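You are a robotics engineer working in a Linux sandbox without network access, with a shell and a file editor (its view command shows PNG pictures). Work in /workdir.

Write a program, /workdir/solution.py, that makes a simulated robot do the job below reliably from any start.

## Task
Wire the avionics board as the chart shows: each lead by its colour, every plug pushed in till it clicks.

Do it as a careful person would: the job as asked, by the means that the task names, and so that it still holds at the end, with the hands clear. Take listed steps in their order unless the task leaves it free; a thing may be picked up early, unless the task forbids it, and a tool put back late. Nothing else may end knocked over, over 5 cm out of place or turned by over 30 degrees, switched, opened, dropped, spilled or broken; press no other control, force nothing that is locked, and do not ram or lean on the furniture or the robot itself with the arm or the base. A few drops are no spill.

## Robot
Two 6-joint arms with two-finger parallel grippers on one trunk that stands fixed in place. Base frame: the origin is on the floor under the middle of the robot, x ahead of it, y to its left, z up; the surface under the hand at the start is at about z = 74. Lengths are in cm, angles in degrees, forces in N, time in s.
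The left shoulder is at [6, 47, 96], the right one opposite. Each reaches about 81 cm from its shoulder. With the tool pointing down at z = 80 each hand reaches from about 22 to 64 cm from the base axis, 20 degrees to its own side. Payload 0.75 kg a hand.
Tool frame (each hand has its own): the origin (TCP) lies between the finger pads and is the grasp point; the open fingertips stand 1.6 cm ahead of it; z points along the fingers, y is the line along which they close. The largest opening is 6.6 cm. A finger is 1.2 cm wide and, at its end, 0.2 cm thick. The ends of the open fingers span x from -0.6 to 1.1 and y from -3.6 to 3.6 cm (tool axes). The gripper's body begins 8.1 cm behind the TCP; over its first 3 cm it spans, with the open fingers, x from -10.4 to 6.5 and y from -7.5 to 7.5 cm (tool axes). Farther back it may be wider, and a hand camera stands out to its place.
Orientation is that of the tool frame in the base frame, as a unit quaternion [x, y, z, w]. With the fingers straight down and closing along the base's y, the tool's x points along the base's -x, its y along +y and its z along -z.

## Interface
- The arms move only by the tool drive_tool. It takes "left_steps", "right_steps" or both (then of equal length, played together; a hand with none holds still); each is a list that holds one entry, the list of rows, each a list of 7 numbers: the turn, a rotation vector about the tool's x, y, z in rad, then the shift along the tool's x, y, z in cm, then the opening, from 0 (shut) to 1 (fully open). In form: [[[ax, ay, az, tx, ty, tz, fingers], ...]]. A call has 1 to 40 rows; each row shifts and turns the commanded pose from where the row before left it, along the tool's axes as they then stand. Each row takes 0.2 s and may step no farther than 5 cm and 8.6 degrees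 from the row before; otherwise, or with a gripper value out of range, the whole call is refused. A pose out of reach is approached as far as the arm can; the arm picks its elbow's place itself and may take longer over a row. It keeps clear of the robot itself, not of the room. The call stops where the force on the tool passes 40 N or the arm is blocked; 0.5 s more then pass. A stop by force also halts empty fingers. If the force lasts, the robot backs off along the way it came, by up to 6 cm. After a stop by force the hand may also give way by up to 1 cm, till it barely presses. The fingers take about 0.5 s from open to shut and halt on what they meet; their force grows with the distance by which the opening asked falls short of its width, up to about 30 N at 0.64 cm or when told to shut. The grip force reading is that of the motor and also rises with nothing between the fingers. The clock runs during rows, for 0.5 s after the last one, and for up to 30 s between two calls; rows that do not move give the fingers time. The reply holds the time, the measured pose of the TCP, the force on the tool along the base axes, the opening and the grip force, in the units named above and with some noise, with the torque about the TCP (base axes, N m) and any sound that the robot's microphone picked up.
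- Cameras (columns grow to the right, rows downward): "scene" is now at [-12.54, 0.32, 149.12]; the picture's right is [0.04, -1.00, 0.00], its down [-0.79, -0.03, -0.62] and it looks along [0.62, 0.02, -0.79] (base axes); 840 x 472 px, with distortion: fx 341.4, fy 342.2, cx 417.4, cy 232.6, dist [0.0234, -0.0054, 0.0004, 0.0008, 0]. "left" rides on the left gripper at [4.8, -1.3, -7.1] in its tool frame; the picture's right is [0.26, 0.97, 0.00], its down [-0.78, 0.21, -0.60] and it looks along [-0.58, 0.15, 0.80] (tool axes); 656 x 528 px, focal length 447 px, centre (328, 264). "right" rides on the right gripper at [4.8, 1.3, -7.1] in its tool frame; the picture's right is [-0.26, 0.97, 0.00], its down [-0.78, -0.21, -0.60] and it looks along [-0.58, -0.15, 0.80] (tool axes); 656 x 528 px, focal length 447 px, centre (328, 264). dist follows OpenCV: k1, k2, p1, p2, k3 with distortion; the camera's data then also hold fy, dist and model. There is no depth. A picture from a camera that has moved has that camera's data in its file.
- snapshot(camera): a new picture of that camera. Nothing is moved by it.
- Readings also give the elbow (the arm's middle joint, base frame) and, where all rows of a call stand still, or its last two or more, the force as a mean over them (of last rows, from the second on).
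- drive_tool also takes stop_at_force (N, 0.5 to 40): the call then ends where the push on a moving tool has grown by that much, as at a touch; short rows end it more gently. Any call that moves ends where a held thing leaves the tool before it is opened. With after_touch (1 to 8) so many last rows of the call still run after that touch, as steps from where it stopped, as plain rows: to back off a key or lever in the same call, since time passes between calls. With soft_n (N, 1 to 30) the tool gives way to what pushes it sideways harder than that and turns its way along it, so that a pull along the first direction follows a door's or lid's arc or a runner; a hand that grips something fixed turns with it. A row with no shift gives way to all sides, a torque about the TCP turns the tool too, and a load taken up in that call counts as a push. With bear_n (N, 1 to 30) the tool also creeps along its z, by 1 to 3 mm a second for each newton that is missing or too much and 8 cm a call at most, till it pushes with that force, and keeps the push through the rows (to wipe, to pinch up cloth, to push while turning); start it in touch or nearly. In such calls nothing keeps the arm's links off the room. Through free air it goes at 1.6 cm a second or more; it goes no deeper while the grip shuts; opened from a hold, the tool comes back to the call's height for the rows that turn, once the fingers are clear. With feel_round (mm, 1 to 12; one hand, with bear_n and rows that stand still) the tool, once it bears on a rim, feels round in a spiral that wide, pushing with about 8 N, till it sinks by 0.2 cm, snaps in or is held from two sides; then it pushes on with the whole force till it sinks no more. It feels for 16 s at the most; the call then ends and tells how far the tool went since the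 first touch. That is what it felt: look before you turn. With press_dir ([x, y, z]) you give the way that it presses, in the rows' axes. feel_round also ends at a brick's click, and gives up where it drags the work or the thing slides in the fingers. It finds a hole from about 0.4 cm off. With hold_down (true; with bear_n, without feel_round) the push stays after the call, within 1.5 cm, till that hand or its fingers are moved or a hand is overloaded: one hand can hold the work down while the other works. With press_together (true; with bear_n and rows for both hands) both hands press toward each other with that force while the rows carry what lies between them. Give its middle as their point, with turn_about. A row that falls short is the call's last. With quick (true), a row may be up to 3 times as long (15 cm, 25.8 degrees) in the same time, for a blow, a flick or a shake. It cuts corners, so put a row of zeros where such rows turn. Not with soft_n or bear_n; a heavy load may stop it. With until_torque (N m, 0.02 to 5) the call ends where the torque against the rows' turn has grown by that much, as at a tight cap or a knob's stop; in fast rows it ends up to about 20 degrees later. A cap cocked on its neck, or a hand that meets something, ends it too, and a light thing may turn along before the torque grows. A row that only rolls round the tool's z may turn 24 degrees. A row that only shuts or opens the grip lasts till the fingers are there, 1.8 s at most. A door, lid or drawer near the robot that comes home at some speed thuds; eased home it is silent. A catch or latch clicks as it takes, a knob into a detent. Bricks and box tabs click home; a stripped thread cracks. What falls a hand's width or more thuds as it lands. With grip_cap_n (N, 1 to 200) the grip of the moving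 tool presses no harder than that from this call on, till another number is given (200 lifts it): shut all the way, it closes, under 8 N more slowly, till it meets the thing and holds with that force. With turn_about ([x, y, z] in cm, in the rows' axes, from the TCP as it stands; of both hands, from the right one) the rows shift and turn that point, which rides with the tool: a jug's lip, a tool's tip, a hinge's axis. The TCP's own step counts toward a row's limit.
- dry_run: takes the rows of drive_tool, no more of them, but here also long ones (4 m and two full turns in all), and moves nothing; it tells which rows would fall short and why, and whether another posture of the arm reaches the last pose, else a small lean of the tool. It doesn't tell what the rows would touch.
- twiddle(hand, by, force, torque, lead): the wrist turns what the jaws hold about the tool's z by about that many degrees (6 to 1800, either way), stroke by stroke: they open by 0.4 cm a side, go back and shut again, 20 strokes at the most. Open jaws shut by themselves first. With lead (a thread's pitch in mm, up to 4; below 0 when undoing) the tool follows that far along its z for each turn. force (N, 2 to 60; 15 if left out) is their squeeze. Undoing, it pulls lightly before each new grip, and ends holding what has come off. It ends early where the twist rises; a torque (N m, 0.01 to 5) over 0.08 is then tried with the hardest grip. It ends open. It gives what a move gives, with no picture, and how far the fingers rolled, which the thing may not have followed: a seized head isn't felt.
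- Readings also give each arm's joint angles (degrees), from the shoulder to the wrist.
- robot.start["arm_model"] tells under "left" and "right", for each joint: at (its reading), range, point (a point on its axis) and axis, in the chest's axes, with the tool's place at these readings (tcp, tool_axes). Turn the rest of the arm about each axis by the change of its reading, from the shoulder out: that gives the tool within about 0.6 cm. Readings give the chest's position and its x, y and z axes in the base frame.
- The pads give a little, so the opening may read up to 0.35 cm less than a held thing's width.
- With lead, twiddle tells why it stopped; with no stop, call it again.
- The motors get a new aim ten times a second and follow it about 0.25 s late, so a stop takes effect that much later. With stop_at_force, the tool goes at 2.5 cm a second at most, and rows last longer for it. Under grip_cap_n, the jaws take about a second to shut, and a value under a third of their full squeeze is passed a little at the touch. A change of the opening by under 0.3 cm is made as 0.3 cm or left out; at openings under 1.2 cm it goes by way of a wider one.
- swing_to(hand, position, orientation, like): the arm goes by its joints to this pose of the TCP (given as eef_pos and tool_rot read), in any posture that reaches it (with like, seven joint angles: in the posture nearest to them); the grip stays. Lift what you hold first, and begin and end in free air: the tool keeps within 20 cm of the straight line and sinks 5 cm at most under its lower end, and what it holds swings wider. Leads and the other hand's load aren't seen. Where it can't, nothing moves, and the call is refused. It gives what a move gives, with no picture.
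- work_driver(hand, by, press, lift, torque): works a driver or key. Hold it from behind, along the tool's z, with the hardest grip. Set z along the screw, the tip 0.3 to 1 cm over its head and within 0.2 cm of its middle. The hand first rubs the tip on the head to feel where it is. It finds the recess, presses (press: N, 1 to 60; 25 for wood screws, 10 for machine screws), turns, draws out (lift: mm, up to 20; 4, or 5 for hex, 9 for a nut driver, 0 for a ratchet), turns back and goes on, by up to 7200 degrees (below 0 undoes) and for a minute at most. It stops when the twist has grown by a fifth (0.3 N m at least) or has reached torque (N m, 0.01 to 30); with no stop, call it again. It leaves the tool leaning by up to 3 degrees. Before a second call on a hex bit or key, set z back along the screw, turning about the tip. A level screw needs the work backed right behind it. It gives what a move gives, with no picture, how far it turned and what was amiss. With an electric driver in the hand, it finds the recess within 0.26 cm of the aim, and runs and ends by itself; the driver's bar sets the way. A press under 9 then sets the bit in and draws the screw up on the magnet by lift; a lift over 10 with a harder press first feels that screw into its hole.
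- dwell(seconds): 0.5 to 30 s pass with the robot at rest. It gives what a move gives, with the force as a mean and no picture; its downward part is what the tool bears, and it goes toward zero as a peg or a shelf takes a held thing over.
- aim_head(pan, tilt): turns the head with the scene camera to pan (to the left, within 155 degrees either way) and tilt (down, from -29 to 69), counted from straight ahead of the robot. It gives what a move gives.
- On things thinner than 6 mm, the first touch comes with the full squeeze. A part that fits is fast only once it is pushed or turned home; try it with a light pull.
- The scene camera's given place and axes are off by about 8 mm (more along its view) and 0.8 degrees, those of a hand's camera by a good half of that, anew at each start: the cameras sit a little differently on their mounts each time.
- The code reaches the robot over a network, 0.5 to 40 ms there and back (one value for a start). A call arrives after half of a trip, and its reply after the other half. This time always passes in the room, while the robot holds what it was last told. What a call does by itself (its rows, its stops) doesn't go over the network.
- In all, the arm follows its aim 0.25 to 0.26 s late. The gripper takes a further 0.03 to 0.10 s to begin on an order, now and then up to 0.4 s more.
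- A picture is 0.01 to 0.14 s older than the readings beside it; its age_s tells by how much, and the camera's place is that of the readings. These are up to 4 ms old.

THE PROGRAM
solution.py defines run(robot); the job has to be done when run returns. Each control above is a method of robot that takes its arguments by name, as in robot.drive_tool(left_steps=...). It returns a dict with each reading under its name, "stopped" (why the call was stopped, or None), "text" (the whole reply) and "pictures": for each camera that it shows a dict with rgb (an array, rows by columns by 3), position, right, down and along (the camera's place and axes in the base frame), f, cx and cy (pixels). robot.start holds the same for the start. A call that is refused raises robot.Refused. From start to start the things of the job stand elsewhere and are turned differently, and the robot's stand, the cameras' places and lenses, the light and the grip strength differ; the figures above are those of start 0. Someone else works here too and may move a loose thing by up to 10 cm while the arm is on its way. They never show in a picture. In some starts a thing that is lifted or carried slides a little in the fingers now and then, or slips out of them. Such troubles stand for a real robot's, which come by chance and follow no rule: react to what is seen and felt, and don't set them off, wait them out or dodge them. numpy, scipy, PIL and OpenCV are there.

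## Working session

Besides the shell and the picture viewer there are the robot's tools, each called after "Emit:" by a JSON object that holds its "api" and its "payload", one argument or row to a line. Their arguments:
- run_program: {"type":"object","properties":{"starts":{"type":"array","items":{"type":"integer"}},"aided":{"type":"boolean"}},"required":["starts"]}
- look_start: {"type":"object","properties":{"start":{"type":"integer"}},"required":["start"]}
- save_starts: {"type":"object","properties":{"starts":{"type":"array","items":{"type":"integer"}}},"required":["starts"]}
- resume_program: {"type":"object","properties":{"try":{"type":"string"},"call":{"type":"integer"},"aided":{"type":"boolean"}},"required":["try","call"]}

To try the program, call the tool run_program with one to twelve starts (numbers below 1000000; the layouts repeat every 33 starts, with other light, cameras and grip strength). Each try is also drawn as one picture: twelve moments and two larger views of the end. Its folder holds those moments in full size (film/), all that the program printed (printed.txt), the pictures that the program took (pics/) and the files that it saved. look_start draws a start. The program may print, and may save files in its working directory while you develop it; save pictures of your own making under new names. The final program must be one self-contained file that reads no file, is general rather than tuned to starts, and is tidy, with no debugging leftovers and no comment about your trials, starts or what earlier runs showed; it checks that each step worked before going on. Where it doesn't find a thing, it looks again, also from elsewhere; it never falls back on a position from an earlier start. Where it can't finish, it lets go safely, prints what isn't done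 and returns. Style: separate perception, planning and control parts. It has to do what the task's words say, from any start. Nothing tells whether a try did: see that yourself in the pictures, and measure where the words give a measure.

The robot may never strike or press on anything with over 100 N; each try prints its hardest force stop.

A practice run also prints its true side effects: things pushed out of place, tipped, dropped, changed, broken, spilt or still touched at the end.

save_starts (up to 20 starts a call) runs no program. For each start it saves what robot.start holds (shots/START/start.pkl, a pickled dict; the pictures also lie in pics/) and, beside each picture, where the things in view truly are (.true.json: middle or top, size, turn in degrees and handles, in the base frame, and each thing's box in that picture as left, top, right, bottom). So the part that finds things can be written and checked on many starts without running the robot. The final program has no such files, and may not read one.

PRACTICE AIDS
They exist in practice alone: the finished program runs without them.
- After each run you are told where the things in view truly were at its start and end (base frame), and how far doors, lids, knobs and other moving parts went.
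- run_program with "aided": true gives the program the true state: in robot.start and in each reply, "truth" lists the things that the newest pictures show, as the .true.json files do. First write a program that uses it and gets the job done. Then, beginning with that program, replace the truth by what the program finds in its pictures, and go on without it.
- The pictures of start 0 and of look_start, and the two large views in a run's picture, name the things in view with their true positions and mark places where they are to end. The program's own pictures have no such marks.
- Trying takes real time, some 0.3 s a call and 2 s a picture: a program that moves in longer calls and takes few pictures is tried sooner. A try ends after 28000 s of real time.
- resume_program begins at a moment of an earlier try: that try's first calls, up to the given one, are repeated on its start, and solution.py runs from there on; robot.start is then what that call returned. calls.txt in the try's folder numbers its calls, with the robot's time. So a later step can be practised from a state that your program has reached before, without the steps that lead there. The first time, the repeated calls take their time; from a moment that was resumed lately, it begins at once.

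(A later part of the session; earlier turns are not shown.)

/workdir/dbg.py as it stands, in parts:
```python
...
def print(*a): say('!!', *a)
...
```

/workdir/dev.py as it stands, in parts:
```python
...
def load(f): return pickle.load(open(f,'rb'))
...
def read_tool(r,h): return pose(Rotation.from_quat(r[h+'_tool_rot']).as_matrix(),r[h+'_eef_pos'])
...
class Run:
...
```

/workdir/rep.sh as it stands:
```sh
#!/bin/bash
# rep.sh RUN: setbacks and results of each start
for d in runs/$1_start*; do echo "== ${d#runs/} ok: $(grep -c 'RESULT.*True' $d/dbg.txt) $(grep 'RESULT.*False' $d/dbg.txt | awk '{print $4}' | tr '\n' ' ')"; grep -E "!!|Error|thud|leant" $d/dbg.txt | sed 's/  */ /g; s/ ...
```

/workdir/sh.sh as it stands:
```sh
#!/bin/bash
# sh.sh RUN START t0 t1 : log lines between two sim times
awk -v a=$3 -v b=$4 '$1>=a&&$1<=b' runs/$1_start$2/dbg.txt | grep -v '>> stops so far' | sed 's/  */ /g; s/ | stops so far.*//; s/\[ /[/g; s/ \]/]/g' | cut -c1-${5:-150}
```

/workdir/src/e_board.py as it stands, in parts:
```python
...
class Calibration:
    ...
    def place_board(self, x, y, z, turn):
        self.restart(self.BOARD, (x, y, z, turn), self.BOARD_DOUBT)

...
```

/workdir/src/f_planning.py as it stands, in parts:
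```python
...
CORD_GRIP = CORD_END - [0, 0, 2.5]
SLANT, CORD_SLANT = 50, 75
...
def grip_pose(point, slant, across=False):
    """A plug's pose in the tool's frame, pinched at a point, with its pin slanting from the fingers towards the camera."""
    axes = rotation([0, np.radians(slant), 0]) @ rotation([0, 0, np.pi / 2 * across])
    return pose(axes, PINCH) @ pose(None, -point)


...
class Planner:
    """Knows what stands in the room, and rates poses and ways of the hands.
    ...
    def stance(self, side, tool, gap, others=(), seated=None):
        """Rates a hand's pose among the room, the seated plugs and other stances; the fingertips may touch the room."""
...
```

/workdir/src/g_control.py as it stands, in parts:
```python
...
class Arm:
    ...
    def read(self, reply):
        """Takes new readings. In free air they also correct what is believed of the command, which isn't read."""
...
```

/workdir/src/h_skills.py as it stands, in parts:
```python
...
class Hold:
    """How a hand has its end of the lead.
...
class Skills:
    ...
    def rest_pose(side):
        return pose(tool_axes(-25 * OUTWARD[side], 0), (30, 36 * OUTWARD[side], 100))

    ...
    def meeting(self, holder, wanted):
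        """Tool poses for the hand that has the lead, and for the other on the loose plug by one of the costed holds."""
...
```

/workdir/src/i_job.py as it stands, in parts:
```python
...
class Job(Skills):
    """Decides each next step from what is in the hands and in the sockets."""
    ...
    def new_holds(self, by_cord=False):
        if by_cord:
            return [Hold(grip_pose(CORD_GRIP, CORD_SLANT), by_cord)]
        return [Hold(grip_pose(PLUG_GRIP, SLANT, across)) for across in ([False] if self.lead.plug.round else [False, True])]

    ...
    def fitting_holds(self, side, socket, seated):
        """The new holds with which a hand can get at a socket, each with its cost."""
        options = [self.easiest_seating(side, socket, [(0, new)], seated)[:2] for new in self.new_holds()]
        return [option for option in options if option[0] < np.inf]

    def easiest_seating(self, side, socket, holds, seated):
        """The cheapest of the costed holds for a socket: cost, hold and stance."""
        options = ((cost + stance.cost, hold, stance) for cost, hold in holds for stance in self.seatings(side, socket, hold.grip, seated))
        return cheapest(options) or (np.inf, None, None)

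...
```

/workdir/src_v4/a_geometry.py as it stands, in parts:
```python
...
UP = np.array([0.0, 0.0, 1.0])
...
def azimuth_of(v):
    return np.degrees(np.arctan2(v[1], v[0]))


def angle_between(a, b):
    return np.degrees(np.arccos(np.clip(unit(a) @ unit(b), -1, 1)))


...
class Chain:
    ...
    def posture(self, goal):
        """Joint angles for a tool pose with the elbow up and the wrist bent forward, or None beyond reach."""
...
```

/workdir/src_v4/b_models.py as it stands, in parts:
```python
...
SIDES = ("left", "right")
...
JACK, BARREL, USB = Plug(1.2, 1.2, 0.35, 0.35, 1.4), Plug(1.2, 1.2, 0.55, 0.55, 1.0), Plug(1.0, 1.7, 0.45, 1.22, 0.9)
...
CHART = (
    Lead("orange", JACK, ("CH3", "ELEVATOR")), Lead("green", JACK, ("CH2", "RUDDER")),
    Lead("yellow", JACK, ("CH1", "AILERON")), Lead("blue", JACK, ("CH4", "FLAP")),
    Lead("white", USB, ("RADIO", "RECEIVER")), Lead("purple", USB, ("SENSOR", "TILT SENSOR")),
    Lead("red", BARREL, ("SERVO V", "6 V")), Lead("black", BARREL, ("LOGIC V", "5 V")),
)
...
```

Emit:
{"api": "run_program", "payload": {
  "starts": [0,1,4,6,8,9,11,14,15,21,22,24],
  "aided": true
}}

```text
start 0: the program ran to its end; ended at 1300 s after 836 calls; force stops 0; side effects: av black lead a on the floor; av black lead b on the floor; picture: runs/017_start0/film.png
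truly, at the start (base frame, cm): yellow lead middle [42.9, 22.1, 74.3]; yellow plug middle [30.0, 16.9, 74.6], turned -71.0 degrees; yellow plug middle [56.2, 26.3, 74.6], turned -72.0 degrees; green lead middle [46.8, -30.3, 74.3]; green plug middle [33.2, -26.7, 74.6], turned -101.0 degrees; green plug middle [60.2, -34.2, 74.6], turned -112.0 degrees; orange lead middle [55.6, 34.9, 74.3]; orange plug middle [41.7, 36.0, 74.6], turned -97.0 degrees; orange plug middle [69.4, 32.7, 74.6], turned -97.0 degrees; blue lead middle [43.5, -38.7, 74.3]; blue plug middle [29.6, -39.1, 74.6], turned -86.0 degrees; blue plug middle [57.4, -37.1, 74.6], turned -86.0 degrees; white lead middle [54.5, 24.7, 74.3]; white plug middle [40.8, 24.2, 74.5], turned -90.0 degrees; white plug middle [68.2, 24.1, 74.5], turned -90.0 degrees; red lead middle [54.3, -42.8, 74.3]
truly, at the end (base frame, cm): yellow lead middle [56.1, 4.8, 83.1]; yellow plug middle [55.3, 11.0, 78.3], turned -92.0 degrees; yellow plug middle [50.3, 0.8, 78.3], turned 133.0 degrees; green lead middle [56.5, -5.2, 81.9]; green plug middle [55.3, -9.0, 78.3], turned -80.0 degrees; green plug middle [50.3, -2.4, 78.3], turned -31.0 degrees; orange lead middle [56.5, -3.8, 81.7]; orange plug middle [55.3, 1.0, 78.3], turned -110.0 degrees; orange plug middle [50.3, -5.5, 78.3], turned 124.0 degrees; blue lead middle [55.5, -14.1, 81.5]; blue plug middle [50.3, -8.8, 78.3], turned -30.0 degrees; blue plug middle [55.3, -19.0, 78.3], turned -103.0 degrees; white lead middle [38.9, 2.9, 80.6]; white plug middle [40.3, 10.3, 78.9], turned -86.0 degrees; white plug middle [46.2, 0.8, 78.7], turned 90.0 degrees; red lead middle [46.6, -4.4, 82.2]

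start 1: the program ran to its end; ended at 855 s after 549 calls; force stops 0; side effects: none; picture: runs/017_start1/film.png
truly, at the start (base frame, cm): yellow lead middle [54.0, 28.0, 74.3]; yellow plug middle [40.4, 24.8, 74.6], turned -79.0 degrees; yellow plug middle [67.8, 30.0, 74.6], turned -79.0 degrees; green lead middle [41.9, -28.8, 74.3]; green plug middle [28.2, -26.3, 74.6], turned -98.0 degrees; green plug middle [55.8, -30.2, 74.6], turned -98.0 degrees; orange lead middle [51.0, 40.1, 74.3]; orange plug middle [37.0, 40.1, 74.6], turned -93.0 degrees; orange plug middle [64.9, 38.9, 74.6], turned -93.0 degrees; blue lead middle [46.3, -37.7, 74.3]; blue plug middle [32.4, -36.2, 74.6], turned -94.0 degrees; blue plug middle [60.2, -38.0, 74.6], turned -94.0 degrees; white lead middle [42.8, 20.1, 74.3]; white plug middle [29.1, 20.0, 74.5], turned -92.0 degrees; white plug middle [56.5, 19.1, 74.5], turned -92.0 degrees; red lead middle [44.6, -45.6, 74.3]
truly, at the end (base frame, cm): yellow lead middle [56.2, 5.1, 82.8]; yellow plug middle [55.3, 11.0, 78.2], turned -90.0 degrees; yellow plug middle [50.3, 0.8, 78.3], turned 134.0 degrees; green lead middle [56.5, -5.1, 81.8]; green plug middle [55.3, -9.0, 78.3], turned -80.0 degrees; green plug middle [50.3, -2.4, 78.3], turned -32.0 degrees; orange lead middle [56.5, -3.7, 81.6]; orange plug middle [55.3, 1.0, 78.3], turned -101.0 degrees; orange plug middle [50.3, -5.6, 78.3], turned 115.0 degrees; blue lead middle [53.8, -14.1, 82.8]; blue plug middle [50.3, -8.8, 78.3], turned -19.0 degrees; blue plug middle [55.3, -19.0, 78.2], turned -128.0 degrees; white lead middle [46.3, 7.9, 82.3]; white plug middle [40.7, 11.0, 78.5], turned -90.0 degrees; white plug middle [46.3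, 0.8, 78.5], turned -90.0 degrees; red lead middle [46.2, -4.2, 80.2]

start 4: the program ran to its end; ended at 1288 s after 661 calls; force stops 1, the hardest at 41 N; side effects: av white lead b is still touched; picture: runs/017_start4/film.png
truly, at the start (base frame, cm): yellow lead middle [46.6, 26.0, 74.3]; yellow plug middle [32.8, 24.4, 74.6], turned -89.0 degrees; yellow plug middle [60.5, 26.5, 74.6], turned -88.0 degrees; green lead middle [46.1, -29.5, 74.3]; green plug middle [32.2, -29.2, 74.6], turned -89.0 degrees; green plug middle [60.1, -28.6, 74.6], turned -89.0 degrees; orange lead middle [35.9, 38.4, 74.3]; orange plug middle [22.0, 37.7, 74.6], turned -90.0 degrees; orange plug middle [49.9, 37.9, 74.6], turned -90.0 degrees; blue lead middle [38.4, -39.1, 74.3]; blue plug middle [24.4, -38.6, 74.6], turned -90.0 degrees; blue plug middle [52.3, -38.5, 74.6], turned -90.0 degrees; white lead middle [34.2, 22.1, 74.3]; white plug middle [47.9, 22.4, 74.5], turned -86.0 degrees; red lead middle [43.4, -46.9, 74.3]; red plug middle [30.4, -42.4, 74.6], turned -107.0 degrees
truly, at the end (base frame, cm): yellow lead middle [44.7, 5.9, 85.2]; yellow plug middle [40.3, 0.8, 78.3], turned -96.0 degrees; yellow plug middle [45.3, 11.0, 78.3], turned 79.0 degrees; green lead middle [46.4, -5.3, 81.2]; green plug middle [45.3, -9.0, 78.4], turned -82.0 degrees; green plug middle [40.3, -2.4, 78.3], turned -38.0 degrees; orange lead middle [43.9, -5.1, 79.8]; orange plug middle [40.3, -5.6, 78.3], turned 179.0 degrees; orange plug middle [45.3, 1.0, 78.3], turned 135.0 degrees; blue lead middle [46.3, -13.7, 81.5]; blue plug middle [45.3, -19.0, 78.3], turned -120.0 degrees; blue plug middle [40.3, -8.8, 78.3], turned 25.0 degrees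; white lead middle [22.0, 14.5, 78.8]; white plug middle [15.0, 17.9, 83.8], turned 130.0 degrees; red lead middle [43.4, -46.9, 74.3]; red plug middle [30.4, -42.4, 74.6], turned -107.0 degrees

start 6: the program ran to its end; ended at 844 s after 527 calls; force stops 1, the hardest at 40 N; side effects: none; picture: runs/017_start6/film.png
truly, at the start (base frame, cm): yellow lead middle [33.0, 23.6, 74.3]; yellow plug middle [46.9, 25.1, 74.6], turned -82.0 degrees; green lead middle [36.6, -28.6, 74.3]; green plug middle [22.7, -29.1, 74.6], turned -85.0 degrees; green plug middle [50.5, -26.9, 74.6], turned -85.0 degrees; orange lead middle [40.9, 39.4, 74.3]; orange plug middle [27.1, 37.4, 74.6], turned -84.0 degrees; orange plug middle [54.9, 40.4, 74.6], turned -84.0 degrees; blue lead middle [44.2, -44.0, 74.3]; blue plug middle [31.1, -49.1, 74.6], turned -67.0 degrees; blue plug middle [56.7, -38.0, 74.6], turned -67.0 degrees; white lead middle [45.9, 25.6, 74.3]; white plug middle [32.2, 25.3, 74.5], turned -90.0 degrees; white plug middle [59.6, 24.8, 74.5], turned -91.0 degrees; red lead middle [33.6, -46.9, 74.3]; red plug middle [46.5, -51.7, 74.6], turned -113.0 degrees
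truly, at the end (base frame, cm): yellow lead middle [41.1, 6.8, 81.2]; yellow plug middle [40.3, 0.8, 78.3], turned -109.0 degrees; yellow plug middle [45.3, 11.0, 78.3], turned 82.0 degrees; green lead middle [46.5, -5.0, 81.4]; green plug middle [45.3, -9.0, 78.3], turned -70.0 degrees; green plug middle [40.3, -2.4, 78.3], turned -27.0 degrees; orange lead middle [43.0, -4.7, 79.4]; orange plug middle [40.3, -5.6, 78.3], turned 178.0 degrees; orange plug middle [45.3, 1.0, 78.3], turned 125.0 degrees; blue lead middle [46.2, -13.8, 81.8]; blue plug middle [45.3, -19.0, 78.2], turned -119.0 degrees; blue plug middle [40.3, -8.8, 78.3], turned 27.0 degrees; white lead middle [30.7, 5.1, 80.1]; white plug middle [36.3, 0.8, 78.5], turned -89.0 degrees; white plug middle [30.7, 11.0, 78.5], turned 90.0 degrees; red lead middle [33.8, -1.3, 81.2]

start 8: the program ran to its end; ended at 757 s after 509 calls; force stops 2, the hardest at 40 N; side effects: none; picture: runs/017_start8/film.png
truly, at the start (base frame, cm): yellow lead middle [38.3, 25.2, 74.3]; yellow plug middle [24.4, 23.8, 74.6], turned -86.0 degrees; yellow plug middle [52.3, 25.5, 74.6], turned -86.0 degrees; green lead middle [43.6, -33.7, 74.3]; green plug middle [30.4, -29.4, 74.6], turned -105.0 degrees; green plug middle [57.2, -36.9, 74.6], turned -106.0 degrees; orange lead middle [45.5, 37.3, 74.3]; orange plug middle [31.9, 40.0, 74.6], turned -99.0 degrees; orange plug middle [58.2, 32.0, 74.6], turned -109.0 degrees; blue lead middle [34.8, -39.5, 74.3]; blue plug middle [20.8, -38.9, 74.6], turned -90.0 degrees; blue plug middle [48.7, -39.0, 74.6], turned -90.0 degrees; white lead middle [46.0, 19.9, 74.3]; white plug middle [32.3, 20.0, 74.5], turned -93.0 degrees; white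 plug middle [59.6, 18.6, 74.5], turned -93.0 degrees; red lead middle [42.4, -46.0, 74.3]
truly, at the end (base frame, cm): yellow lead middle [45.9, 4.9, 83.6]; yellow plug middle [45.3, 11.0, 78.2], turned -99.0 degrees; yellow plug middle [40.3, 0.8, 78.3], turned 122.0 degrees; green lead middle [46.4, -5.1, 81.3]; green plug middle [45.3, -9.0, 78.3], turned -80.0 degrees; green plug middle [40.3, -2.4, 78.3], turned -29.0 degrees; orange lead middle [43.3, -5.3, 79.7]; orange plug middle [40.3, -5.6, 78.3], turned 178.0 degrees; orange plug middle [45.3, 1.0, 78.3], turned 130.0 degrees; blue lead middle [46.2, -13.6, 81.6]; blue plug middle [45.3, -19.0, 78.3], turned -121.0 degrees; blue plug middle [40.3, -8.8, 78.3], turned -19.0 degrees; white lead middle [30.4, 4.6, 80.6]; white plug middle [30.7, 11.0, 78.5], turned 91.0 degrees; white plug middle [36.3, 0.8, 78.5], turned -89.0 degrees; red lead middle [35.9, -3.3, 80.1]

start 9: the program ran to its end; ended at 791 s after 512 calls; force stops 0; side effects: none; picture: runs/017_start9/film.png
truly, at the start (base frame, cm): yellow lead middle [35.6, 27.2, 74.3]; yellow plug middle [21.8, 25.8, 74.6], turned -86.0 degrees; yellow plug middle [49.6, 27.6, 74.6], turned -86.0 degrees; green lead middle [45.8, -27.2, 74.3]; green plug middle [32.3, -30.5, 74.6], turned -76.0 degrees; green plug middle [58.2, -21.1, 74.6], turned -60.0 degrees; orange lead middle [38.3, 40.9, 74.3]; orange plug middle [24.5, 39.1, 74.6], turned -85.0 degrees; orange plug middle [52.2, 41.5, 74.6], turned -85.0 degrees; blue lead middle [35.5, -38.1, 74.4]; blue plug middle [21.6, -37.9, 74.6], turned -89.0 degrees; blue plug middle [49.4, -37.2, 74.6], turned -92.0 degrees; white lead middle [34.3, 22.6,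 74.3]; white plug middle [20.7, 21.0, 74.5], turned -85.0 degrees; white plug middle [48.0, 23.2, 74.5], turned -85.0 degrees; red lead middle [39.8, -47.0, 74.3]
truly, at the end (base frame, cm): yellow lead middle [43.9, 5.7, 85.5]; yellow plug middle [40.3, 0.8, 78.3], turned -98.0 degrees; yellow plug middle [45.3, 11.0, 78.3], turned 78.0 degrees; green lead middle [46.0, -5.4, 83.8]; green plug middle [45.3, -9.0, 78.3], turned -26.0 degrees; green plug middle [40.3, -2.4, 78.3], turned -149.0 degrees; orange lead middle [42.2, -5.2, 79.8]; orange plug middle [40.3, -5.5, 78.3], turned 177.0 degrees; orange plug middle [45.3, 1.0, 78.3], turned 124.0 degrees; blue lead middle [46.3, -13.8, 81.7]; blue plug middle [45.3, -19.0, 78.3], turned -121.0 degrees; blue plug middle [40.3, -8.8, 78.3], turned 30.0 degrees; white lead middle [30.7, 5.6, 80.3]; white plug middle [36.3, 0.8, 78.5], turned -90.0 degrees; white plug middle [30.7, 11.0, 78.5], turned -90.0 degrees; red lead middle [35.8, -3.3, 80.1]

start 11: the program ran to its end; ended at 837 s after 537 calls; force stops 0; side effects: none; picture: runs/017_start11/film.png
truly, at the start (base frame, cm): yellow lead middle [42.5, 24.3, 74.3]; yellow plug middle [28.6, 22.6, 74.6], turned -85.0 degrees; yellow plug middle [56.4, 24.9, 74.6], turned -86.0 degrees; green lead middle [41.8, -28.7, 74.3]; green plug middle [28.5, -25.1, 74.6], turned -107.0 degrees; green plug middle [55.6, -30.2, 74.6], turned -102.0 degrees; orange lead middle [52.3, 24.2, 74.3]; orange plug middle [39.0, 20.0, 74.6], turned -75.0 degrees; orange plug middle [65.9, 27.4, 74.6], turned -74.0 degrees; blue lead middle [42.3, -37.8, 74.3]; blue plug middle [28.5, -35.4, 74.6], turned -98.0 degrees; blue plug middle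 [56.2, -39.1, 74.6], turned -98.0 degrees; white lead middle [43.8, 19.1, 74.3]; white plug middle [31.0, 14.9, 74.5], turned -61.0 degrees; white plug middle [57.3, 20.1, 74.5], turned -83.0 degrees; red lead middle [51.3, -47.6, 74.3]
truly, at the end (base frame, cm): yellow lead middle [54.5, 5.1, 84.8]; yellow plug middle [55.3, 11.0, 78.3], turned 151.0 degrees; yellow plug middle [50.3, 0.8, 78.3], turned -142.0 degrees; green lead middle [56.5, -5.2, 82.0]; green plug middle [55.3, -9.0, 78.3], turned -80.0 degrees; green plug middle [50.3, -2.4, 78.3], turned -39.0 degrees; orange lead middle [56.4, -3.9, 81.8]; orange plug middle [55.3, 1.0, 78.2], turned -106.0 degrees; orange plug middle [50.3, -5.6, 78.3], turned 113.0 degrees; blue lead middle [55.0, -15.0, 81.5]; blue plug middle [50.3, -8.8, 78.3], turned -21.0 degrees; blue plug middle [55.3, -19.0, 78.3], turned 76.0 degrees; white lead middle [46.0, 6.5, 84.2]; white plug middle [46.3, 0.8, 78.5], turned -90.0 degrees; white plug middle [40.7, 11.0, 78.5], turned 89.0 degrees; red lead middle [46.2, -4.2, 80.2]

start 14: the program ran to its end; ended at 899 s after 532 calls; force stops 0; side effects: none; picture: runs/017_start14/film.png
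truly, at the start (base frame, cm): yellow lead middle [41.7, 18.5, 74.3]; yellow plug middle [28.0, 21.3, 74.6], turned -104.0 degrees; yellow plug middle [55.1, 14.7, 74.6], turned -104.0 degrees; green lead middle [48.2, -36.9, 74.3]; green plug middle [34.8, -33.1, 74.6], turned -104.0 degrees; green plug middle [61.8, -39.9, 74.6], turned -109.0 degrees; orange lead middle [47.9, 31.8, 74.3]; orange plug middle [34.0, 32.1, 74.6], turned -94.0 degrees; blue lead middle [41.9, -46.3, 74.3]; blue plug middle [27.9, -45.8, 74.6], turned -90.0 degrees; blue plug middle [55.8, -45.7, 74.6], turned -90.0 degrees; white lead middle [50.0, 20.8, 74.3]; white plug middle [36.5, 18.5, 74.5], turned -82.0 degrees; white plug middle [63.6, 22.0, 74.5], turned -83.0 degrees; red lead middle [50.5, -49.6, 74.3]; red plug middle [37.6, -54.2, 74.6], turned -68.0 degrees
truly, at the end (base frame, cm): yellow lead middle [51.2, -0.3, 82.6]; yellow plug middle [50.3, 6.0, 78.3], turned -100.0 degrees; yellow plug middle [45.3, -4.2, 78.3], turned 121.0 degrees; green lead middle [51.5, -10.1, 82.1]; green plug middle [50.3, -14.0, 78.3], turned -80.0 degrees; green plug middle [45.3, -7.4, 78.3], turned -21.0 degrees; orange lead middle [51.4, -9.0, 82.1]; orange plug middle [50.3, -4.0, 78.3], turned -110.0 degrees; orange plug middle [45.3, -10.6, 78.3], turned 90.0 degrees; blue lead middle [46.3, -20.0, 83.8]; blue plug middle [45.3, -13.8, 78.3], turned -21.0 degrees; blue plug middle [50.3, -24.0, 78.3], turned 67.0 degrees; white lead middle [40.4, 0.8, 85.1]; white plug middle [41.3, -4.2, 78.5], turned -90.0 degrees; white plug middle [35.7, 6.0, 78.5], turned 89.0 degrees; red lead middle [41.2, -9.1, 80.2]

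start 15: the program ran to its end; ended at 1240 s after 845 calls; force stops 1, the hardest at 40 N; side effects: none; picture: runs/017_start15/film.png
truly, at the start (base frame, cm): yellow lead middle [52.0, 29.7, 74.4]; yellow plug middle [38.4, 27.0, 74.6], turned -75.0 degrees; yellow plug middle [65.9, 29.6, 74.6], turned -90.0 degrees; green lead middle [43.9, -26.5, 74.3]; green plug middle [30.4, -22.8, 74.6], turned -107.0 degrees; green plug middle [57.7, -28.8, 74.6], turned -103.0 degrees; orange lead middle [49.1, 36.6, 74.3]; orange plug middle [35.2, 37.9, 74.6], turned -98.0 degrees; orange plug middle [62.8, 34.1, 74.6], turned -98.0 degrees; blue lead middle [49.4, -33.7, 74.3]; blue plug middle [35.6, -32.2, 74.6], turned -94.0 degrees; blue plug middle [63.4, -34.0, 74.6], turned -94.0 degrees; white lead middle [46.0, 19.7, 74.3]; white plug middle [32.4, 18.3, 74.5], turned -86.0 degrees; white plug middle [59.7, 20.0, 74.5], turned -86.0 degrees; red lead middle [48.5, -47.8, 74.3]
truly, at the end (base frame, cm): yellow lead middle [56.0, 5.4, 79.9]; yellow plug middle [55.3, 11.0, 78.3], turned -90.0 degrees; yellow plug middle [50.3, 0.8, 78.3], turned -179.0 degrees; green lead middle [42.6, 16.9, 74.9]; green plug middle [51.5, 18.8, 75.0], turned -81.0 degrees; green plug middle [33.4, 8.3, 74.6], turned 99.0 degrees; orange lead middle [56.5, -3.3, 80.8]; orange plug middle [55.3, 1.0, 78.3], turned -100.0 degrees; orange plug middle [50.3, -5.6, 78.3], turned 121.0 degrees; blue lead middle [54.2, -15.4, 81.1]; blue plug middle [50.3, -8.8, 78.3], turned -21.0 degrees; blue plug middle [55.3, -19.0, 78.3], turned 146.0 degrees; white lead middle [45.5, 6.8, 80.6]; white plug middle [40.7, 11.0, 78.5], turned -90.0 degrees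; white plug middle [46.2, 0.8, 78.6], turned 90.0 degrees; red lead middle [48.5, -47.8, 74.3]

start 21: the program ran to its end; ended at 779 s after 511 calls; force stops 0; side effects: none; picture: runs/017_start21/film.png
truly, at the start (base frame, cm): yellow lead middle [47.6, 24.8, 74.3]; yellow plug middle [33.7, 26.4, 74.6], turned -99.0 degrees; yellow plug middle [61.3, 22.1, 74.6], turned -99.0 degrees; green lead middle [46.5, -29.8, 74.3]; green plug middle [32.6, -30.3, 74.6], turned -86.0 degrees; green plug middle [60.4, -28.2, 74.6], turned -86.0 degrees; orange lead middle [54.3, 39.9, 74.3]; orange plug middle [40.4, 40.3, 74.6], turned -94.0 degrees; orange plug middle [68.2, 38.4, 74.6], turned -94.0 degrees; blue lead middle [46.5, -39.5, 74.3]; blue plug middle [32.6, -38.3, 74.6], turned -93.0 degrees; blue plug middle [60.5, -39.5, 74.6], turned -93.0 degrees; white lead middle [53.8, 21.0, 74.3]; white plug middle [40.2, 19.6, 74.5], turned -86.0 degrees; white plug middle [67.6, 21.3, 74.5], turned -87.0 degrees; red lead middle [48.9, -45.7, 74.3]
truly, at the end (base frame, cm): yellow lead middle [56.3, 5.3, 82.4]; yellow plug middle [55.3, 11.0, 78.3], turned -90.0 degrees; yellow plug middle [50.3, 0.8, 78.3], turned 145.0 degrees; green lead middle [56.4, -4.4, 82.6]; green plug middle [55.3, -9.0, 78.3], turned -80.0 degrees; green plug middle [50.3, -2.4, 78.3], turned 35.0 degrees; orange lead middle [56.3, -3.8, 82.5]; orange plug middle [55.3, 1.0, 78.3], turned -113.0 degrees; orange plug middle [50.3, -5.6, 78.3], turned 114.0 degrees; blue lead middle [53.1, -14.2, 82.7]; blue plug middle [50.3, -8.8, 78.3], turned -20.0 degrees; blue plug middle [55.3, -19.0, 78.2], turned -135.0 degrees; white lead middle [45.9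, 7.0, 84.6]; white plug middle [40.7, 11.0, 78.5], turned -90.0 degrees; white plug middle [46.3, 0.8, 78.5], turned 91.0 degrees; red lead middle [45.2, -1.5, 81.1]

start 22: the program ran to its end; ended at 1196 s after 809 calls; force stops 0; side effects: none; picture: runs/017_start22/film.png
truly, at the start (base frame, cm): yellow lead middle [50.3, 20.4, 74.3]; yellow plug middle [36.3, 20.6, 74.6], turned -93.0 degrees; yellow plug middle [64.2, 19.0, 74.6], turned -93.0 degrees; green lead middle [47.7, -34.1, 74.3]; green plug middle [33.8, -32.7, 74.6], turned -93.0 degrees; green plug middle [61.6, -34.2, 74.6], turned -93.0 degrees; orange lead middle [56.4, 33.6, 74.3]; orange plug middle [42.8, 30.2, 74.6], turned -78.0 degrees; orange plug middle [70.2, 35.8, 74.6], turned -78.0 degrees; blue lead middle [46.7, -42.1, 74.3]; blue plug middle [32.9, -42.9, 74.6], turned -89.0 degrees; blue plug middle [60.3, -39.8, 74.6], turned -90.0 degrees; white lead middle [45.4, 13.8, 74.3]; white plug middle [32.0, 11.0, 74.5], turned -81.0 degrees; white plug middle [59.0, 15.4, 74.5], turned -81.0 degrees; red lead middle [51.1, -49.7, 74.3]
truly, at the end (base frame, cm): yellow lead middle [56.2, -0.1, 83.0]; yellow plug middle [55.3, 6.0, 78.3], turned -100.0 degrees; yellow plug middle [50.3, -4.2, 78.3], turned 116.0 degrees; green lead middle [56.4, -9.4, 82.4]; green plug middle [55.3, -14.0, 78.3], turned -80.0 degrees; green plug middle [50.3, -7.4, 78.3], turned 27.0 degrees; orange lead middle [56.3, -9.2, 82.3]; orange plug middle [50.3, -10.6, 78.3], turned 110.0 degrees; blue lead middle [54.1, -21.0, 80.9]; blue plug middle [50.3, -13.8, 78.3], turned -21.0 degrees; blue plug middle [55.3, -24.0, 78.3], turned 157.0 degrees; white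 lead middle [42.2, -0.2, 83.7]; white plug middle [46.3, -4.2, 78.5], turned -90.0 degrees; white plug middle [40.7, 6.0, 78.5], turned 90.0 degrees; red lead middle [46.0, -7.7, 80.4]; red plug middle [46.3, -7.4, 78.5], turned -90.0 degrees

start 24: the program ran to its end; ended at 1307 s after 714 calls; force stops 0; side effects: av purple lead b is still touched; picture: runs/017_start24/film.png
truly, at the start (base frame, cm): yellow lead middle [55.2, 23.8, 74.3]; yellow plug middle [41.5, 26.5, 74.6], turned -103.0 degrees; yellow plug middle [68.6, 20.0, 74.6], turned -103.0 degrees; green lead middle [45.7, -27.7, 74.3]; green plug middle [31.8, -26.1, 74.6], turned -94.0 degrees; green plug middle [59.7, -28.1, 74.6], turned -94.0 degrees; orange lead middle [52.1, 39.5, 74.3]; orange plug middle [38.1, 40.0, 74.6], turned -95.0 degrees; orange plug middle [65.9, 37.8, 74.6], turned -95.0 degrees; blue lead middle [49.6, -39.8, 74.3]; blue plug middle [35.6, -40.2, 74.6], turned -86.0 degrees; blue plug middle [63.4, -38.3, 74.6], turned -86.0 degrees; white lead middle [54.6, 18.8, 74.3]; white plug middle [41.1, 21.1, 74.5], turned -102.0 degrees; white plug middle [67.9, 15.5, 74.5], turned -102.0 degrees; red lead middle [42.6, -48.7, 74.3]
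truly, at the end (base frame, cm): yellow lead middle [56.2, 5.2, 83.0]; yellow plug middle [55.3, 11.0, 78.3], turned -91.0 degrees; yellow plug middle [50.3, 0.8, 78.3], turned 125.0 degrees; green lead middle [56.5, -4.5, 82.3]; green plug middle [55.3, -9.0, 78.3], turned -80.0 degrees; green plug middle [50.3, -2.4, 78.3], turned 26.0 degrees; orange lead middle [56.3, -2.8, 81.0]; orange plug middle [55.3, 1.0, 78.3], turned -110.0 degrees; orange plug middle [50.3, -5.6, 78.3], turned -128.0 degrees; blue lead middle [53.5, -14.5, 82.8]; blue plug middle [50.3, -8.8, 78.3], turned -20.0 degrees; blue plug middle [55.3, -19.0, 78.3], turned -170.0 degrees; white lead middle [41.5, 7.0, 80.4]; white plug middle [46.3, 0.8, 78.5], turned -90.0 degrees; white plug middle [40.7, 11.0, 78.5], turned -90.0 degrees; red lead middle [45.0, -1.7, 82.9]
```

```bash
cd /workdir; ./rep.sh 017 120; grep -h -E "UNFINISHED|real" runs/017_start*/dbg.txt | awk '{printf "%s %s %s; ", $3,$4,$5}'
```

```text
== 017_start0 ok: 6 purple 
 430 blue: the plug doesn't go into FLAP
 436 blue: the plug has shifted in the fingers
 710 purple: the lead has slipped from the right hand
 745 purple: the hanging plug is not to be seen
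 807 >> heard: thud, thud
 813 purple: no place to pass the lead
 814 purple: no place to pass the lead
 816 purple: no place to pass the lead
 856 purple: no place to pass the lead
 857 purple: no place to pass the lead
 858 purple: no place to pass the lead
 893 purple: no place to pass the lead
 895 purple: no place to pass the lead
 896 purple: no place to pass the lead
 1078 black: the lead is not to be seen
 1146 black: the lead is not to be seen
 1225 black: the plug isn't where it was
 if time.time() - T0 > D.get('limit', 3300): raise TimeoutError('real time is up')
TimeoutError: real time is up
== 017_start1 ok: 8 
 720 black: the plug lies out of reach
== 017_start11 ok: 8 
 211 yellow: the plug isn't where it was
 237 yellow: the plug isn't where it was
== 017_start14 ok: 8 
 604 purple: the hanging plug is not where it can be taken
== 017_start15 ok: 6 purple green 
 607 purple: no place to pass the lead
 608 purple: no place to pass the lead
 610 purple: no place to pass the lead
 648 purple: no place to pass the lead
 649 purple: no place to pass the lead
 650 purple: no place to pass the lead
 685 purple: no place to pass the lead
 686 purple: no place to pass the lead
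 687 purple: no place to pass the lead
 726 purple: no place to pass the lead
 727 purple: no place to pass the lead
 802 green: the hanging plug is not to be seen
 824 green: the hanging plug is not to be seen
 889 green: the plug is not to be seen in the fingers
 902 green: the plug is not to be seen in the fingers
 914 green: the plug is not to be seen in the fingers
 970 green: the plug is not to be seen in the fingers
 985 green: the plug is not to be seen in the fingers
 998 green: the plug is not to be seen in the fingers
 1036 green: the plug is not to be seen in the fingers
 1048 green: the plug is not to be seen in the fingers
 1060 green: the plug is not to be seen in the fingers
 1126 yellow: stop 14 (left hand): the force on the tool passed its limit at 40 N 
 1146 yellow: the hanging plug is not where it can be taken
 1166 yellow: the hanging plug is not where it can be taken
 if time.time() - T0 > D.get('limit', 3300): raise TimeoutError('real time is up')
TimeoutError: real time is up
== 017_start21 ok: 8 
== 017_start22 ok: 7 purple purple 
 568 purple: no place to pass the lead
 569 purple: no place to pass the lead
 570 purple: no place to pass the lead
 609 purple: no place to pass the lead
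 611 purple: no place to pass the lead
 612 purple: no place to pass the lead
 656 purple: no place to pass the lead
 657 purple: no place to pass the lead
 658 purple: no place to pass the lead
 691 purple: no place to pass the lead
 693 purple: no place to pass the lead
 960 purple: no place to pass the lead
 961 purple: no place to pass the lead
 962 purple: no place to pass the lead
 1056 purple: the right fingers closed to 0.00 cm
 1088 purple: no place to pass the lead
 1090 purple: no place to pass the lead
 1125 purple: no place to pass the lead
 1126 purple: no place to pass the lead
 1128 purple: no place to pass the lead
 1170 purple: no place to pass the lead
 1172 purple: no place to pass the lead
== 017_start24 ok: 7 purple 
 598 purple: no place to pass the lead
 600 purple: no place to pass the lead
 601 purple: no place to pass the lead
 629 purple: stop 9 (right hand): the arm was blocked
 632 purple: stop 8 (right hand): the arm was blocked
 635 purple: stop 7 (right hand): the arm was blocked (hand on the other arm)
 639 purple: stop 6 (right hand): the arm was blocked (hand on the other arm)
 677 purple: the hanging plug is not to be seen
 717 purple: the hanging plug is not to be seen
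 755 purple: the hanging plug is not to be seen
 793 purple: the hanging plug is not to be seen
 1044 purple: the hanging plug is not to be seen
 1076 purple: the hanging plug is not to be seen
 1107 purple: the hanging plug is not to be seen
 1141 purple: the hanging plug is not to be seen
 1232 purple: the hanging plug is not to be seen
 1272 purple: the hanging plug is not to be seen
 1284 purple: no place to pass the lead
 if time.time() - T0 > D.get('limit', 3300): raise TimeoutError('real time is up')
TimeoutError: real time is up
== 017_start4 ok: 4 
 404 white: the left fingers closed to 0.18 cm
 504 white: the plug isn't where it was
 601 white: stop 1 (left hand): the force on the tool passed its limit at 41 N 
 698 white: the plug isn't where it was
 790 white: the plug isn't where it was
 881 white: the plug isn't where it was
 975 white: the plug isn't where it was
 1064 white: the plug isn't where it was
 1157 white: the plug isn't where it was
 1261 white: the plug isn't where it was
 if time.time() - T0 > D.get('limit', 3300): raise TimeoutError('real time is up')
TimeoutError: real time is up
== 017_start6 ok: 8 
 393 white: the plug isn't where it was
 535 purple: the right fingers closed to 1.96 cm
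== 017_start8 ok: 8 
 388 white: the left fingers closed to 2.02 cm
== 017_start9 ok: 8 
- T0 >; time is up; real 3302.7767515182495 ; UNFINISHED [] ; real 2100.5269956588745 ; UNFINISHED [] ; real 2464.748178243637 ; UNFINISHED [] ; real 2269.8695752620697 ; - T0 >; time is up; real 3304.396268606186 ; UNFINISHED [] ; real 1896.9751772880554 ; UNFINISHED ['purple'] ; real 3133.4369847774506 ; - T0 >; time is up; real 3302.802824497223 ; - T0 >; time is up; real 3304.9206504821777 ; UNFINISHED [] ; real 2049.0670919418335 ; UNFINISHED [] ; real 3019.1795432567596 ; UNFINISHED [] ; real 1978.9621624946594 ; 
```

```bash
cd /workdir && ./sh.sh 017 22 490 660 140 | grep -v " press " | head -60
```

```text
 494 c335 LAY_DOWN white
 494 c335 RESULT white True
 494 c336 pic 76 scene
 494 c336 pic 15 lying ([39.7, -40.0], -172, np.float64(0.95), 0.0)
 494 c336 pic 16 lying ([39.6, -40.0], -172, np.float64(0.98), 0.2)
 494 c336 TAKE_FROM_TABLE purple right
 508 c338 pic 77 mark 1.00 at [38.81 -39.96 74.21] moved [-0.86 0.08 -0.18] tilt 88 roll -1
 509 c340 pic 78 mark 0.91 at [38.76 -39.98 74.16] moved [-0.05 -0.02 -0.04] tilt 88 roll 0
 513 c345 closed right 1.6 grip [-0.12 0. 1.45] slant 50 az -174 
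 514 c347 pic 79 mark 0.94 at [38.43 -40.05 79.6] moved [0.01 -0.02 0.1] tilt 89 roll 0
 514 c347 hold right True [-0.06 -0.02 1.37] slant 49 gap 1.6
 514 c347 PLAN purple
 514 c347 plan 16.2 right SENSOR {'right': 'plug', 'left': 'cord'}
 514 c347 PASS_LOOSE_PLUG purple right
 528 c351 pic 80 mark 0.96 at [45.16 -14.63 91.8] moved [0.58 -1.13 -0.03] tilt 2 roll 24
 530 c353 pic 81 mark 0.96 at [44.99 -14.49 91.83] moved [0.4 -0.99 -0.01] tilt 2 roll 23
 530 c353 TAKE_HANGING purple left cord
 534 c356 pic 82 mark 1.00 at [45.03 -14.36 91.89] moved [0.04 0.13 0.06] tilt 3 roll -0
 536 c358 closed left 0.08 grip [0.15 -0. 0.86] slant 75 az -80 
 536 c358 PLAN purple
 536 c358 plan 14.6 right SENSOR {'right': 'plug', 'left': 'cord'}
 536 c358 PLUG_IN purple right SENSOR
 541 c361 pic 83 mark 0.84 at [46.71 -13.65 80.17] moved [-0.01 -0.01 -0.02] tilt 2 roll -0
 541 c361 hold right True [-0.04 -0.01 1.38] slant 51 gap 1.6
 541 c361 pic 83 right sockets 1 shift [0.02 -0.01 0.03]
 544 c365 settled 4 [0.04 0.04 -0.04] az 0 q [54. 36. 104. -86. 41. 123.]
 547 c368 >> heard: snap
 554 c373 PASS_LOOSE_PLUG purple left
 560 c376 pic 84 mark 0.86 at [46.95 -3.76 85.71] moved [0.43 0.79 0.03] tilt 8 roll -42
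 562 c378 pic 85 mark 0.85 at [46.93 -3.76 85.74] moved [0.41 0.8 0.06] tilt 8 roll -41
 568 c379 !! purple lead: no place to pass the lead
 568 c379 RECOVER purple
 569 c380 PASS_LOOSE_PLUG purple left
 569 c380 !! purple lead: no place to pass the lead
 569 c380 RECOVER purple
 570 c381 PASS_LOOSE_PLUG purple left
 570 c381 !! purple lead: no place to pass the lead
 570 c381 RECOVER purple
 572 c382 UNPLUG purple SENSOR across
 577 c385 pic 86 mark 0.86 at [46.73 -13.22 78.37] moved [-0.01 0.22 -0.09] tilt 0 roll 1
 578 c386 settled 1 [-0.07 0.04 0.09] az 90 q [24. 42. 96. 73. 49. -124.]
 579 c387 closed right 0.9 grip [0.29 0. 0.93] slant 50 az 90 across
 583 c391 >> heard: pop
 586 c395 pic 87 mark 0.90 at [47.63 -12.89 84.79] moved [0.01 -0.13 0.03] tilt 3 roll 0
 586 c395 hold right True [0.34 -0.01 0.81] slant 50 gap 0.9
 586 c395 PLAN purple
 586 c395 plan 12.1 right SENSOR {'right': 'across', 'left': 'cord'}
 586 c395 PLUG_IN purple right SENSOR
 594 c398 pic 88 mark 0.82 at [46.72 -13.46 80.44] moved [0.01 -0.03 0.] tilt 1 roll 0
 594 c398 hold right True [0.36 -0.01 0.78] slant 51 gap 0.9
 594 c398 pic 88 right sockets 1 shift [-0.03 0.02 0.02]
 597 c400 settled 2 [0.05 -0.03 -0.01] az 91 q [23. 40. 96. 73. 50. -124.]
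 601 c404 >> heard: snap
 609 c409 PASS_LOOSE_PLUG purple left
 609 c409 !! purple lead: no place to pass the lead
 609 c409 RECOVER purple
 611 c410 PASS_LOOSE_PLUG purple left
 611 c410 !! purple lead: no place to pass the lead
 611 c410 RECOVER purple
 612 c411 PASS_LOOSE_PLUG purple left
```

```bash
cd /workdir && cat > mk.py <<'E'
exec(open('dev.py').read())
class Rb:
    start=load('shots/0/start.pkl')
    class Refused(Exception): pass
def job_at(x,y,upto='purple'):
    k=Job(Rb()); k.calibration.place_board(x,y,77.2,0); k.planner=Planner(k.calibration,y-59.5)
    for l in CHART:
        if l.colour==upto: k.lead=l; break
        for s in l.sockets: k.planner.seated[s]=l.plug
    for s in SIDES: k.arms[s].q=k.arms[s].chain.posture(k.rest_pose(s))
    return k
BOARDS=list(product((38.3,43.3,48.3),(-4,-9,-14)))
E
cat > t42.py <<'E'
exec(open('mk.py').read())
for x,y in BOARDS:
    k=job_at(x,y); out=[]
    for side in SIDES:
        for s in k.lead.sockets:
            out.append(side[0]+':'+s[:4]+' '+'/'.join('%.0f'%k.easiest_seating(side,s,[(0,h)],k.planner.seated)[0] for h in k.new_holds()))
    print(x,y,'  '.join(out))
    if x<40: continue
    for first_s,second in permutations(k.lead.sockets):
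        k=job_at(x,y); k.planner.seated[first_s]=USB; wanted=k.fitting_holds('right',second,k.planner.seated); res=[]
        for tw in range(-90,90,22):
            k.holds={'left':Hold(grip_pose(CORD_GRIP,CORD_SLANT),True,tw)}
            try:
                hi,lo=k.meeting('left',wanted); a=k.planner.stance('left',hi,1.2); res.append('%d:%.0f/%.0f c%.0f'%(tw,azimuth_of(hi[:3,2]),azimuth_of(lo[:3,2]),a.cost+k.planner.stance('right',lo,4,[a]).cost))
            except Setback: res.append('%d:-'%tw)
        print('    ',first_s[:4],' '.join(res))
E
python t42.py
```

```text
38.3 -4 l:SENS inf/26  l:TILT inf/3  r:SENS 0/0  r:TILT 2/2
38.3 -9 l:SENS inf/26  l:TILT inf/inf  r:SENS 0/0  r:TILT 5/3
38.3 -14 l:SENS inf/inf  l:TILT inf/inf  r:SENS 0/0  r:TILT 13/4
43.3 -4 l:SENS inf/26  l:TILT inf/inf  r:SENS 0/0  r:TILT 0/0
     SENS -90:-100/80 c16 -68:-100/102 c16 -46:- -24:-40/116 c17 -2:-100/78 c16 20:-100/100 c15 42:- 64:-40/114 c18 86:-100/76 c16
     TILT -90:-20/160 c16 -68:-100/102 c16 -46:- -24:-40/116 c17 -2:-20/158 c16 20:-40/160 c15 42:- 64:-40/114 c18 86:-20/156 c16
43.3 -9 l:SENS inf/38  l:TILT inf/inf  r:SENS 0/0  r:TILT 3/1
     SENS -90:-100/80 c16 -68:-100/102 c16 -46:- -24:-40/116 c17 -2:-100/78 c16 20:-100/100 c15 42:- 64:-40/114 c18 86:-100/76 c16
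     TILT -90:-40/140 c16 -68:-40/162 c16 -46:- -24:-40/116 c17 -2:-40/138 c16 20:-40/160 c15 42:- 64:-40/114 c18 86:-40/136 c16
43.3 -14 l:SENS inf/inf  l:TILT inf/inf  r:SENS 0/0  r:TILT 11/1
     SENS -90:-100/80 c16 -68:-100/102 c16 -46:- -24:-40/116 c17 -2:-20/158 c16 20:-100/100 c15 42:- 64:-40/114 c18 86:-20/156 c16
     TILT -90:-40/140 c16 -68:-100/102 c16 -46:- -24:-40/116 c17 -2:-40/138 c16 20:-100/100 c16 42:- 64:-40/114 c18 86:-40/136 c16
48.3 -4 l:SENS inf/33  l:TILT inf/inf  r:SENS 0/0  r:TILT 0/0
     SENS -90:-80/100 c16 -68:-100/102 c16 -46:- -24:-80/76 c17 -2:-80/98 c16 20:-100/100 c15 42:- 64:-80/74 c18 86:-80/96 c16
     TILT -90:-100/80 c16 -68:-100/102 c16 -46:- -24:-40/116 c17 -2:-20/158 c16 20:-100/100 c15 42:- 64:-40/114 c18 86:-20/156 c16
48.3 -9 l:SENS inf/inf  l:TILT inf/inf  r:SENS 0/0  r:TILT 1/0
     SENS -90:-100/80 c16 -68:-80/122 c16 -46:- -24:-80/76 c17 -2:-80/98 c16 20:-100/100 c15 42:- 64:-80/74 c19 86:-80/96 c16
     TILT -90:-40/140 c16 -68:-40/162 c16 -46:- -24:-40/116 c17 -2:-40/138 c16 20:-40/160 c15 42:- 64:-40/114 c18 86:-80/96 c16
48.3 -14 l:SENS inf/inf  l:TILT inf/inf  r:SENS 0/0  r:TILT 8/0
     SENS -90:-80/100 c16 -68:-80/122 c16 -46:- -24:-80/76 c17 -2:-80/98 c16 20:-80/120 c15 42:- 64:-80/74 c18 86:-80/96 c16
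     TILT -90:-80/100 c17 -68:-80/122 c17 -46:- -24:-80/76 c18 -2:-80/98 c17 20:-80/120 c17 42:- 64:-80/74 c20 86:-80/96 c18
```

```bash
cd /workdir && ./sh.sh 017 24 583 720 170 | grep -v " press " | head -60; cat > t38.py <<'E'
exec(open('dev.py').read())
R=Run(sys.argv[1])
for e in R.log:
    if e[0]=='call' and int(sys.argv[2])<=e[1]<=int(sys.argv[3]):
        r=e[3]; print(e[1],r['t'],*[x for h in SIDES for x in (h[0],np.array(r[h+'_eef_pos']).round(1),np.array(r[h+'_ft_force']).round(),r[h+'_finger_gap'],'az %.0f t %.0f'%(azimuth_of(read_tool(r,h)[:3,2]),angle_between(read_tool(r,h)[:3,2],-UP)))])
E
```

```text
 590 c384 pic 91 mark 0.88 at [32.44 -14.3 85.95] moved [-0.54 0.67 0.12] tilt 6 roll -50
 592 c386 pic 92 mark 0.88 at [32.45 -14.24 85.99] moved [-0.53 0.73 0.15] tilt 6 roll -49
 598 c387 !! purple lead: no place to pass the lead
 598 c387 RECOVER purple
 600 c388 PASS_LOOSE_PLUG purple left
 600 c388 !! purple lead: no place to pass the lead
 600 c388 RECOVER purple
 601 c389 PASS_LOOSE_PLUG purple left
 601 c389 !! purple lead: no place to pass the lead
 601 c389 RECOVER purple
 602 c390 UNPLUG purple TILT SENSOR across
 611 c394 pic 93 mark 0.85 at [40.49 -19.85 78.41] moved [-0.09 -0.19 -0.02] tilt 1 roll 2
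 614 c398 settled 4 [-0.32 0.57 -0.] az -91 q [52. 59. 58. -27. 102. 145.]
 615 c399 closed right 0.91 grip [-0.17 -0. 1.33] slant 50 az -89 across
 621 c404 >> heard: pop
 624 c408 pic 94 mark 0.74 at [41.49 -22.04 84.] moved [0. 0.08 -0.04] tilt 2 roll 0
 624 c408 hold right True [-0.09 -0. 1.3] slant 51 gap 0.89
 624 c408 PLAN purple
 624 c408 plan 12.1 right TILT SENSOR {'right': 'across', 'left': 'cord'}
 624 c408 PLUG_IN purple right TILT SENSOR
 629 c409 >> stopped in row 9 (right hand): the arm was blocked; the commanded pose is now the measured one
 629 c409 !! purple lead: a move was stopped: stopped in row 9 (right hand): the arm was blocked; the commanded pose is now the measured one
 629 c409 RECOVER purple
 629 c409 PLAN purple
 629 c409 plan 14.7 right SENSOR {'right': 'across', 'left': 'cord'}
 629 c409 PLUG_IN purple right SENSOR
 632 c410 >> stopped in row 8 (right hand): the arm was blocked; the commanded pose is now the measured one
 632 c410 !! purple lead: a move was stopped: stopped in row 8 (right hand): the arm was blocked; the commanded pose is now the measured one
 632 c410 RECOVER purple
 632 c410 PLAN purple
 632 c410 plan 13.5 right TILT SENSOR {'right': 'across', 'left': 'cord'}
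 632 c410 PLUG_IN purple right TILT SENSOR
 635 c411 >> stopped in row 7 (right hand): the arm was blocked (hand on the other arm); the commanded pose is now the measured one
 635 c411 !! purple lead: a move was stopped: stopped in row 7 (right hand): the arm was blocked (hand on the other arm); the commanded pose is now the measured one
 635 c411 RECOVER purple
 635 c411 PLAN purple
 635 c411 plan 18.8 right TILT SENSOR {'right': 'across', 'left': 'cord'}
 635 c411 RELEASE_END purple right
 639 c412 >> stopped in row 6 (right hand): the arm was blocked (hand on the other arm); the commanded pose is now the measured one
 639 c412 !! purple lead: a move was stopped: stopped in row 6 (right hand): the arm was blocked (hand on the other arm); the commanded pose is now the measured one
 639 c412 RECOVER purple
 639 c412 PLAN purple
 639 c412 plan 17.1 right SENSOR {'right': 'across', 'left': 'cord'}
 639 c412 RELEASE_END purple right
 651 c417 >> right hand out of reach, approached as far as the arm can: row 1 (row 1: the arm can't take that pose from this posture; short by 0.0 cm and 6.0 degrees)
 652 c418 PLAN purple
 652 c418 plan 13.1 right SENSOR {'right': 'plug', 'left': 'cord'}
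 652 c418 PASS_LOOSE_PLUG purple left
 657 c421 pic 95 NO purple expected [39.92 4.85 94.8]
 663 c423 pic 96 NO purple expected [39.92 4.85 94.8]
 671 c425 pic 97 NO purple expected [39.92 4.85 94.8]
 677 c427 pic 98 NO purple expected [39.92 4.85 94.8]
 677 c427 !! purple lead: the hanging plug is not to be seen
 677 c427 RECOVER purple
 689 c430 PLAN purple
 689 c430 plan 15.1 right SENSOR {'right': 'plug', 'left': 'cord'}
 689 c430 PASS_LOOSE_PLUG purple left
 695 c433 pic 99 NO purple expected [39.3 4.13 92.38]
 701 c435 pic 100 NO purple expected [39.3 4.13 92.38]
 710 c437 pic 101 NO purple expected [39.3 4.13 92.38]
```

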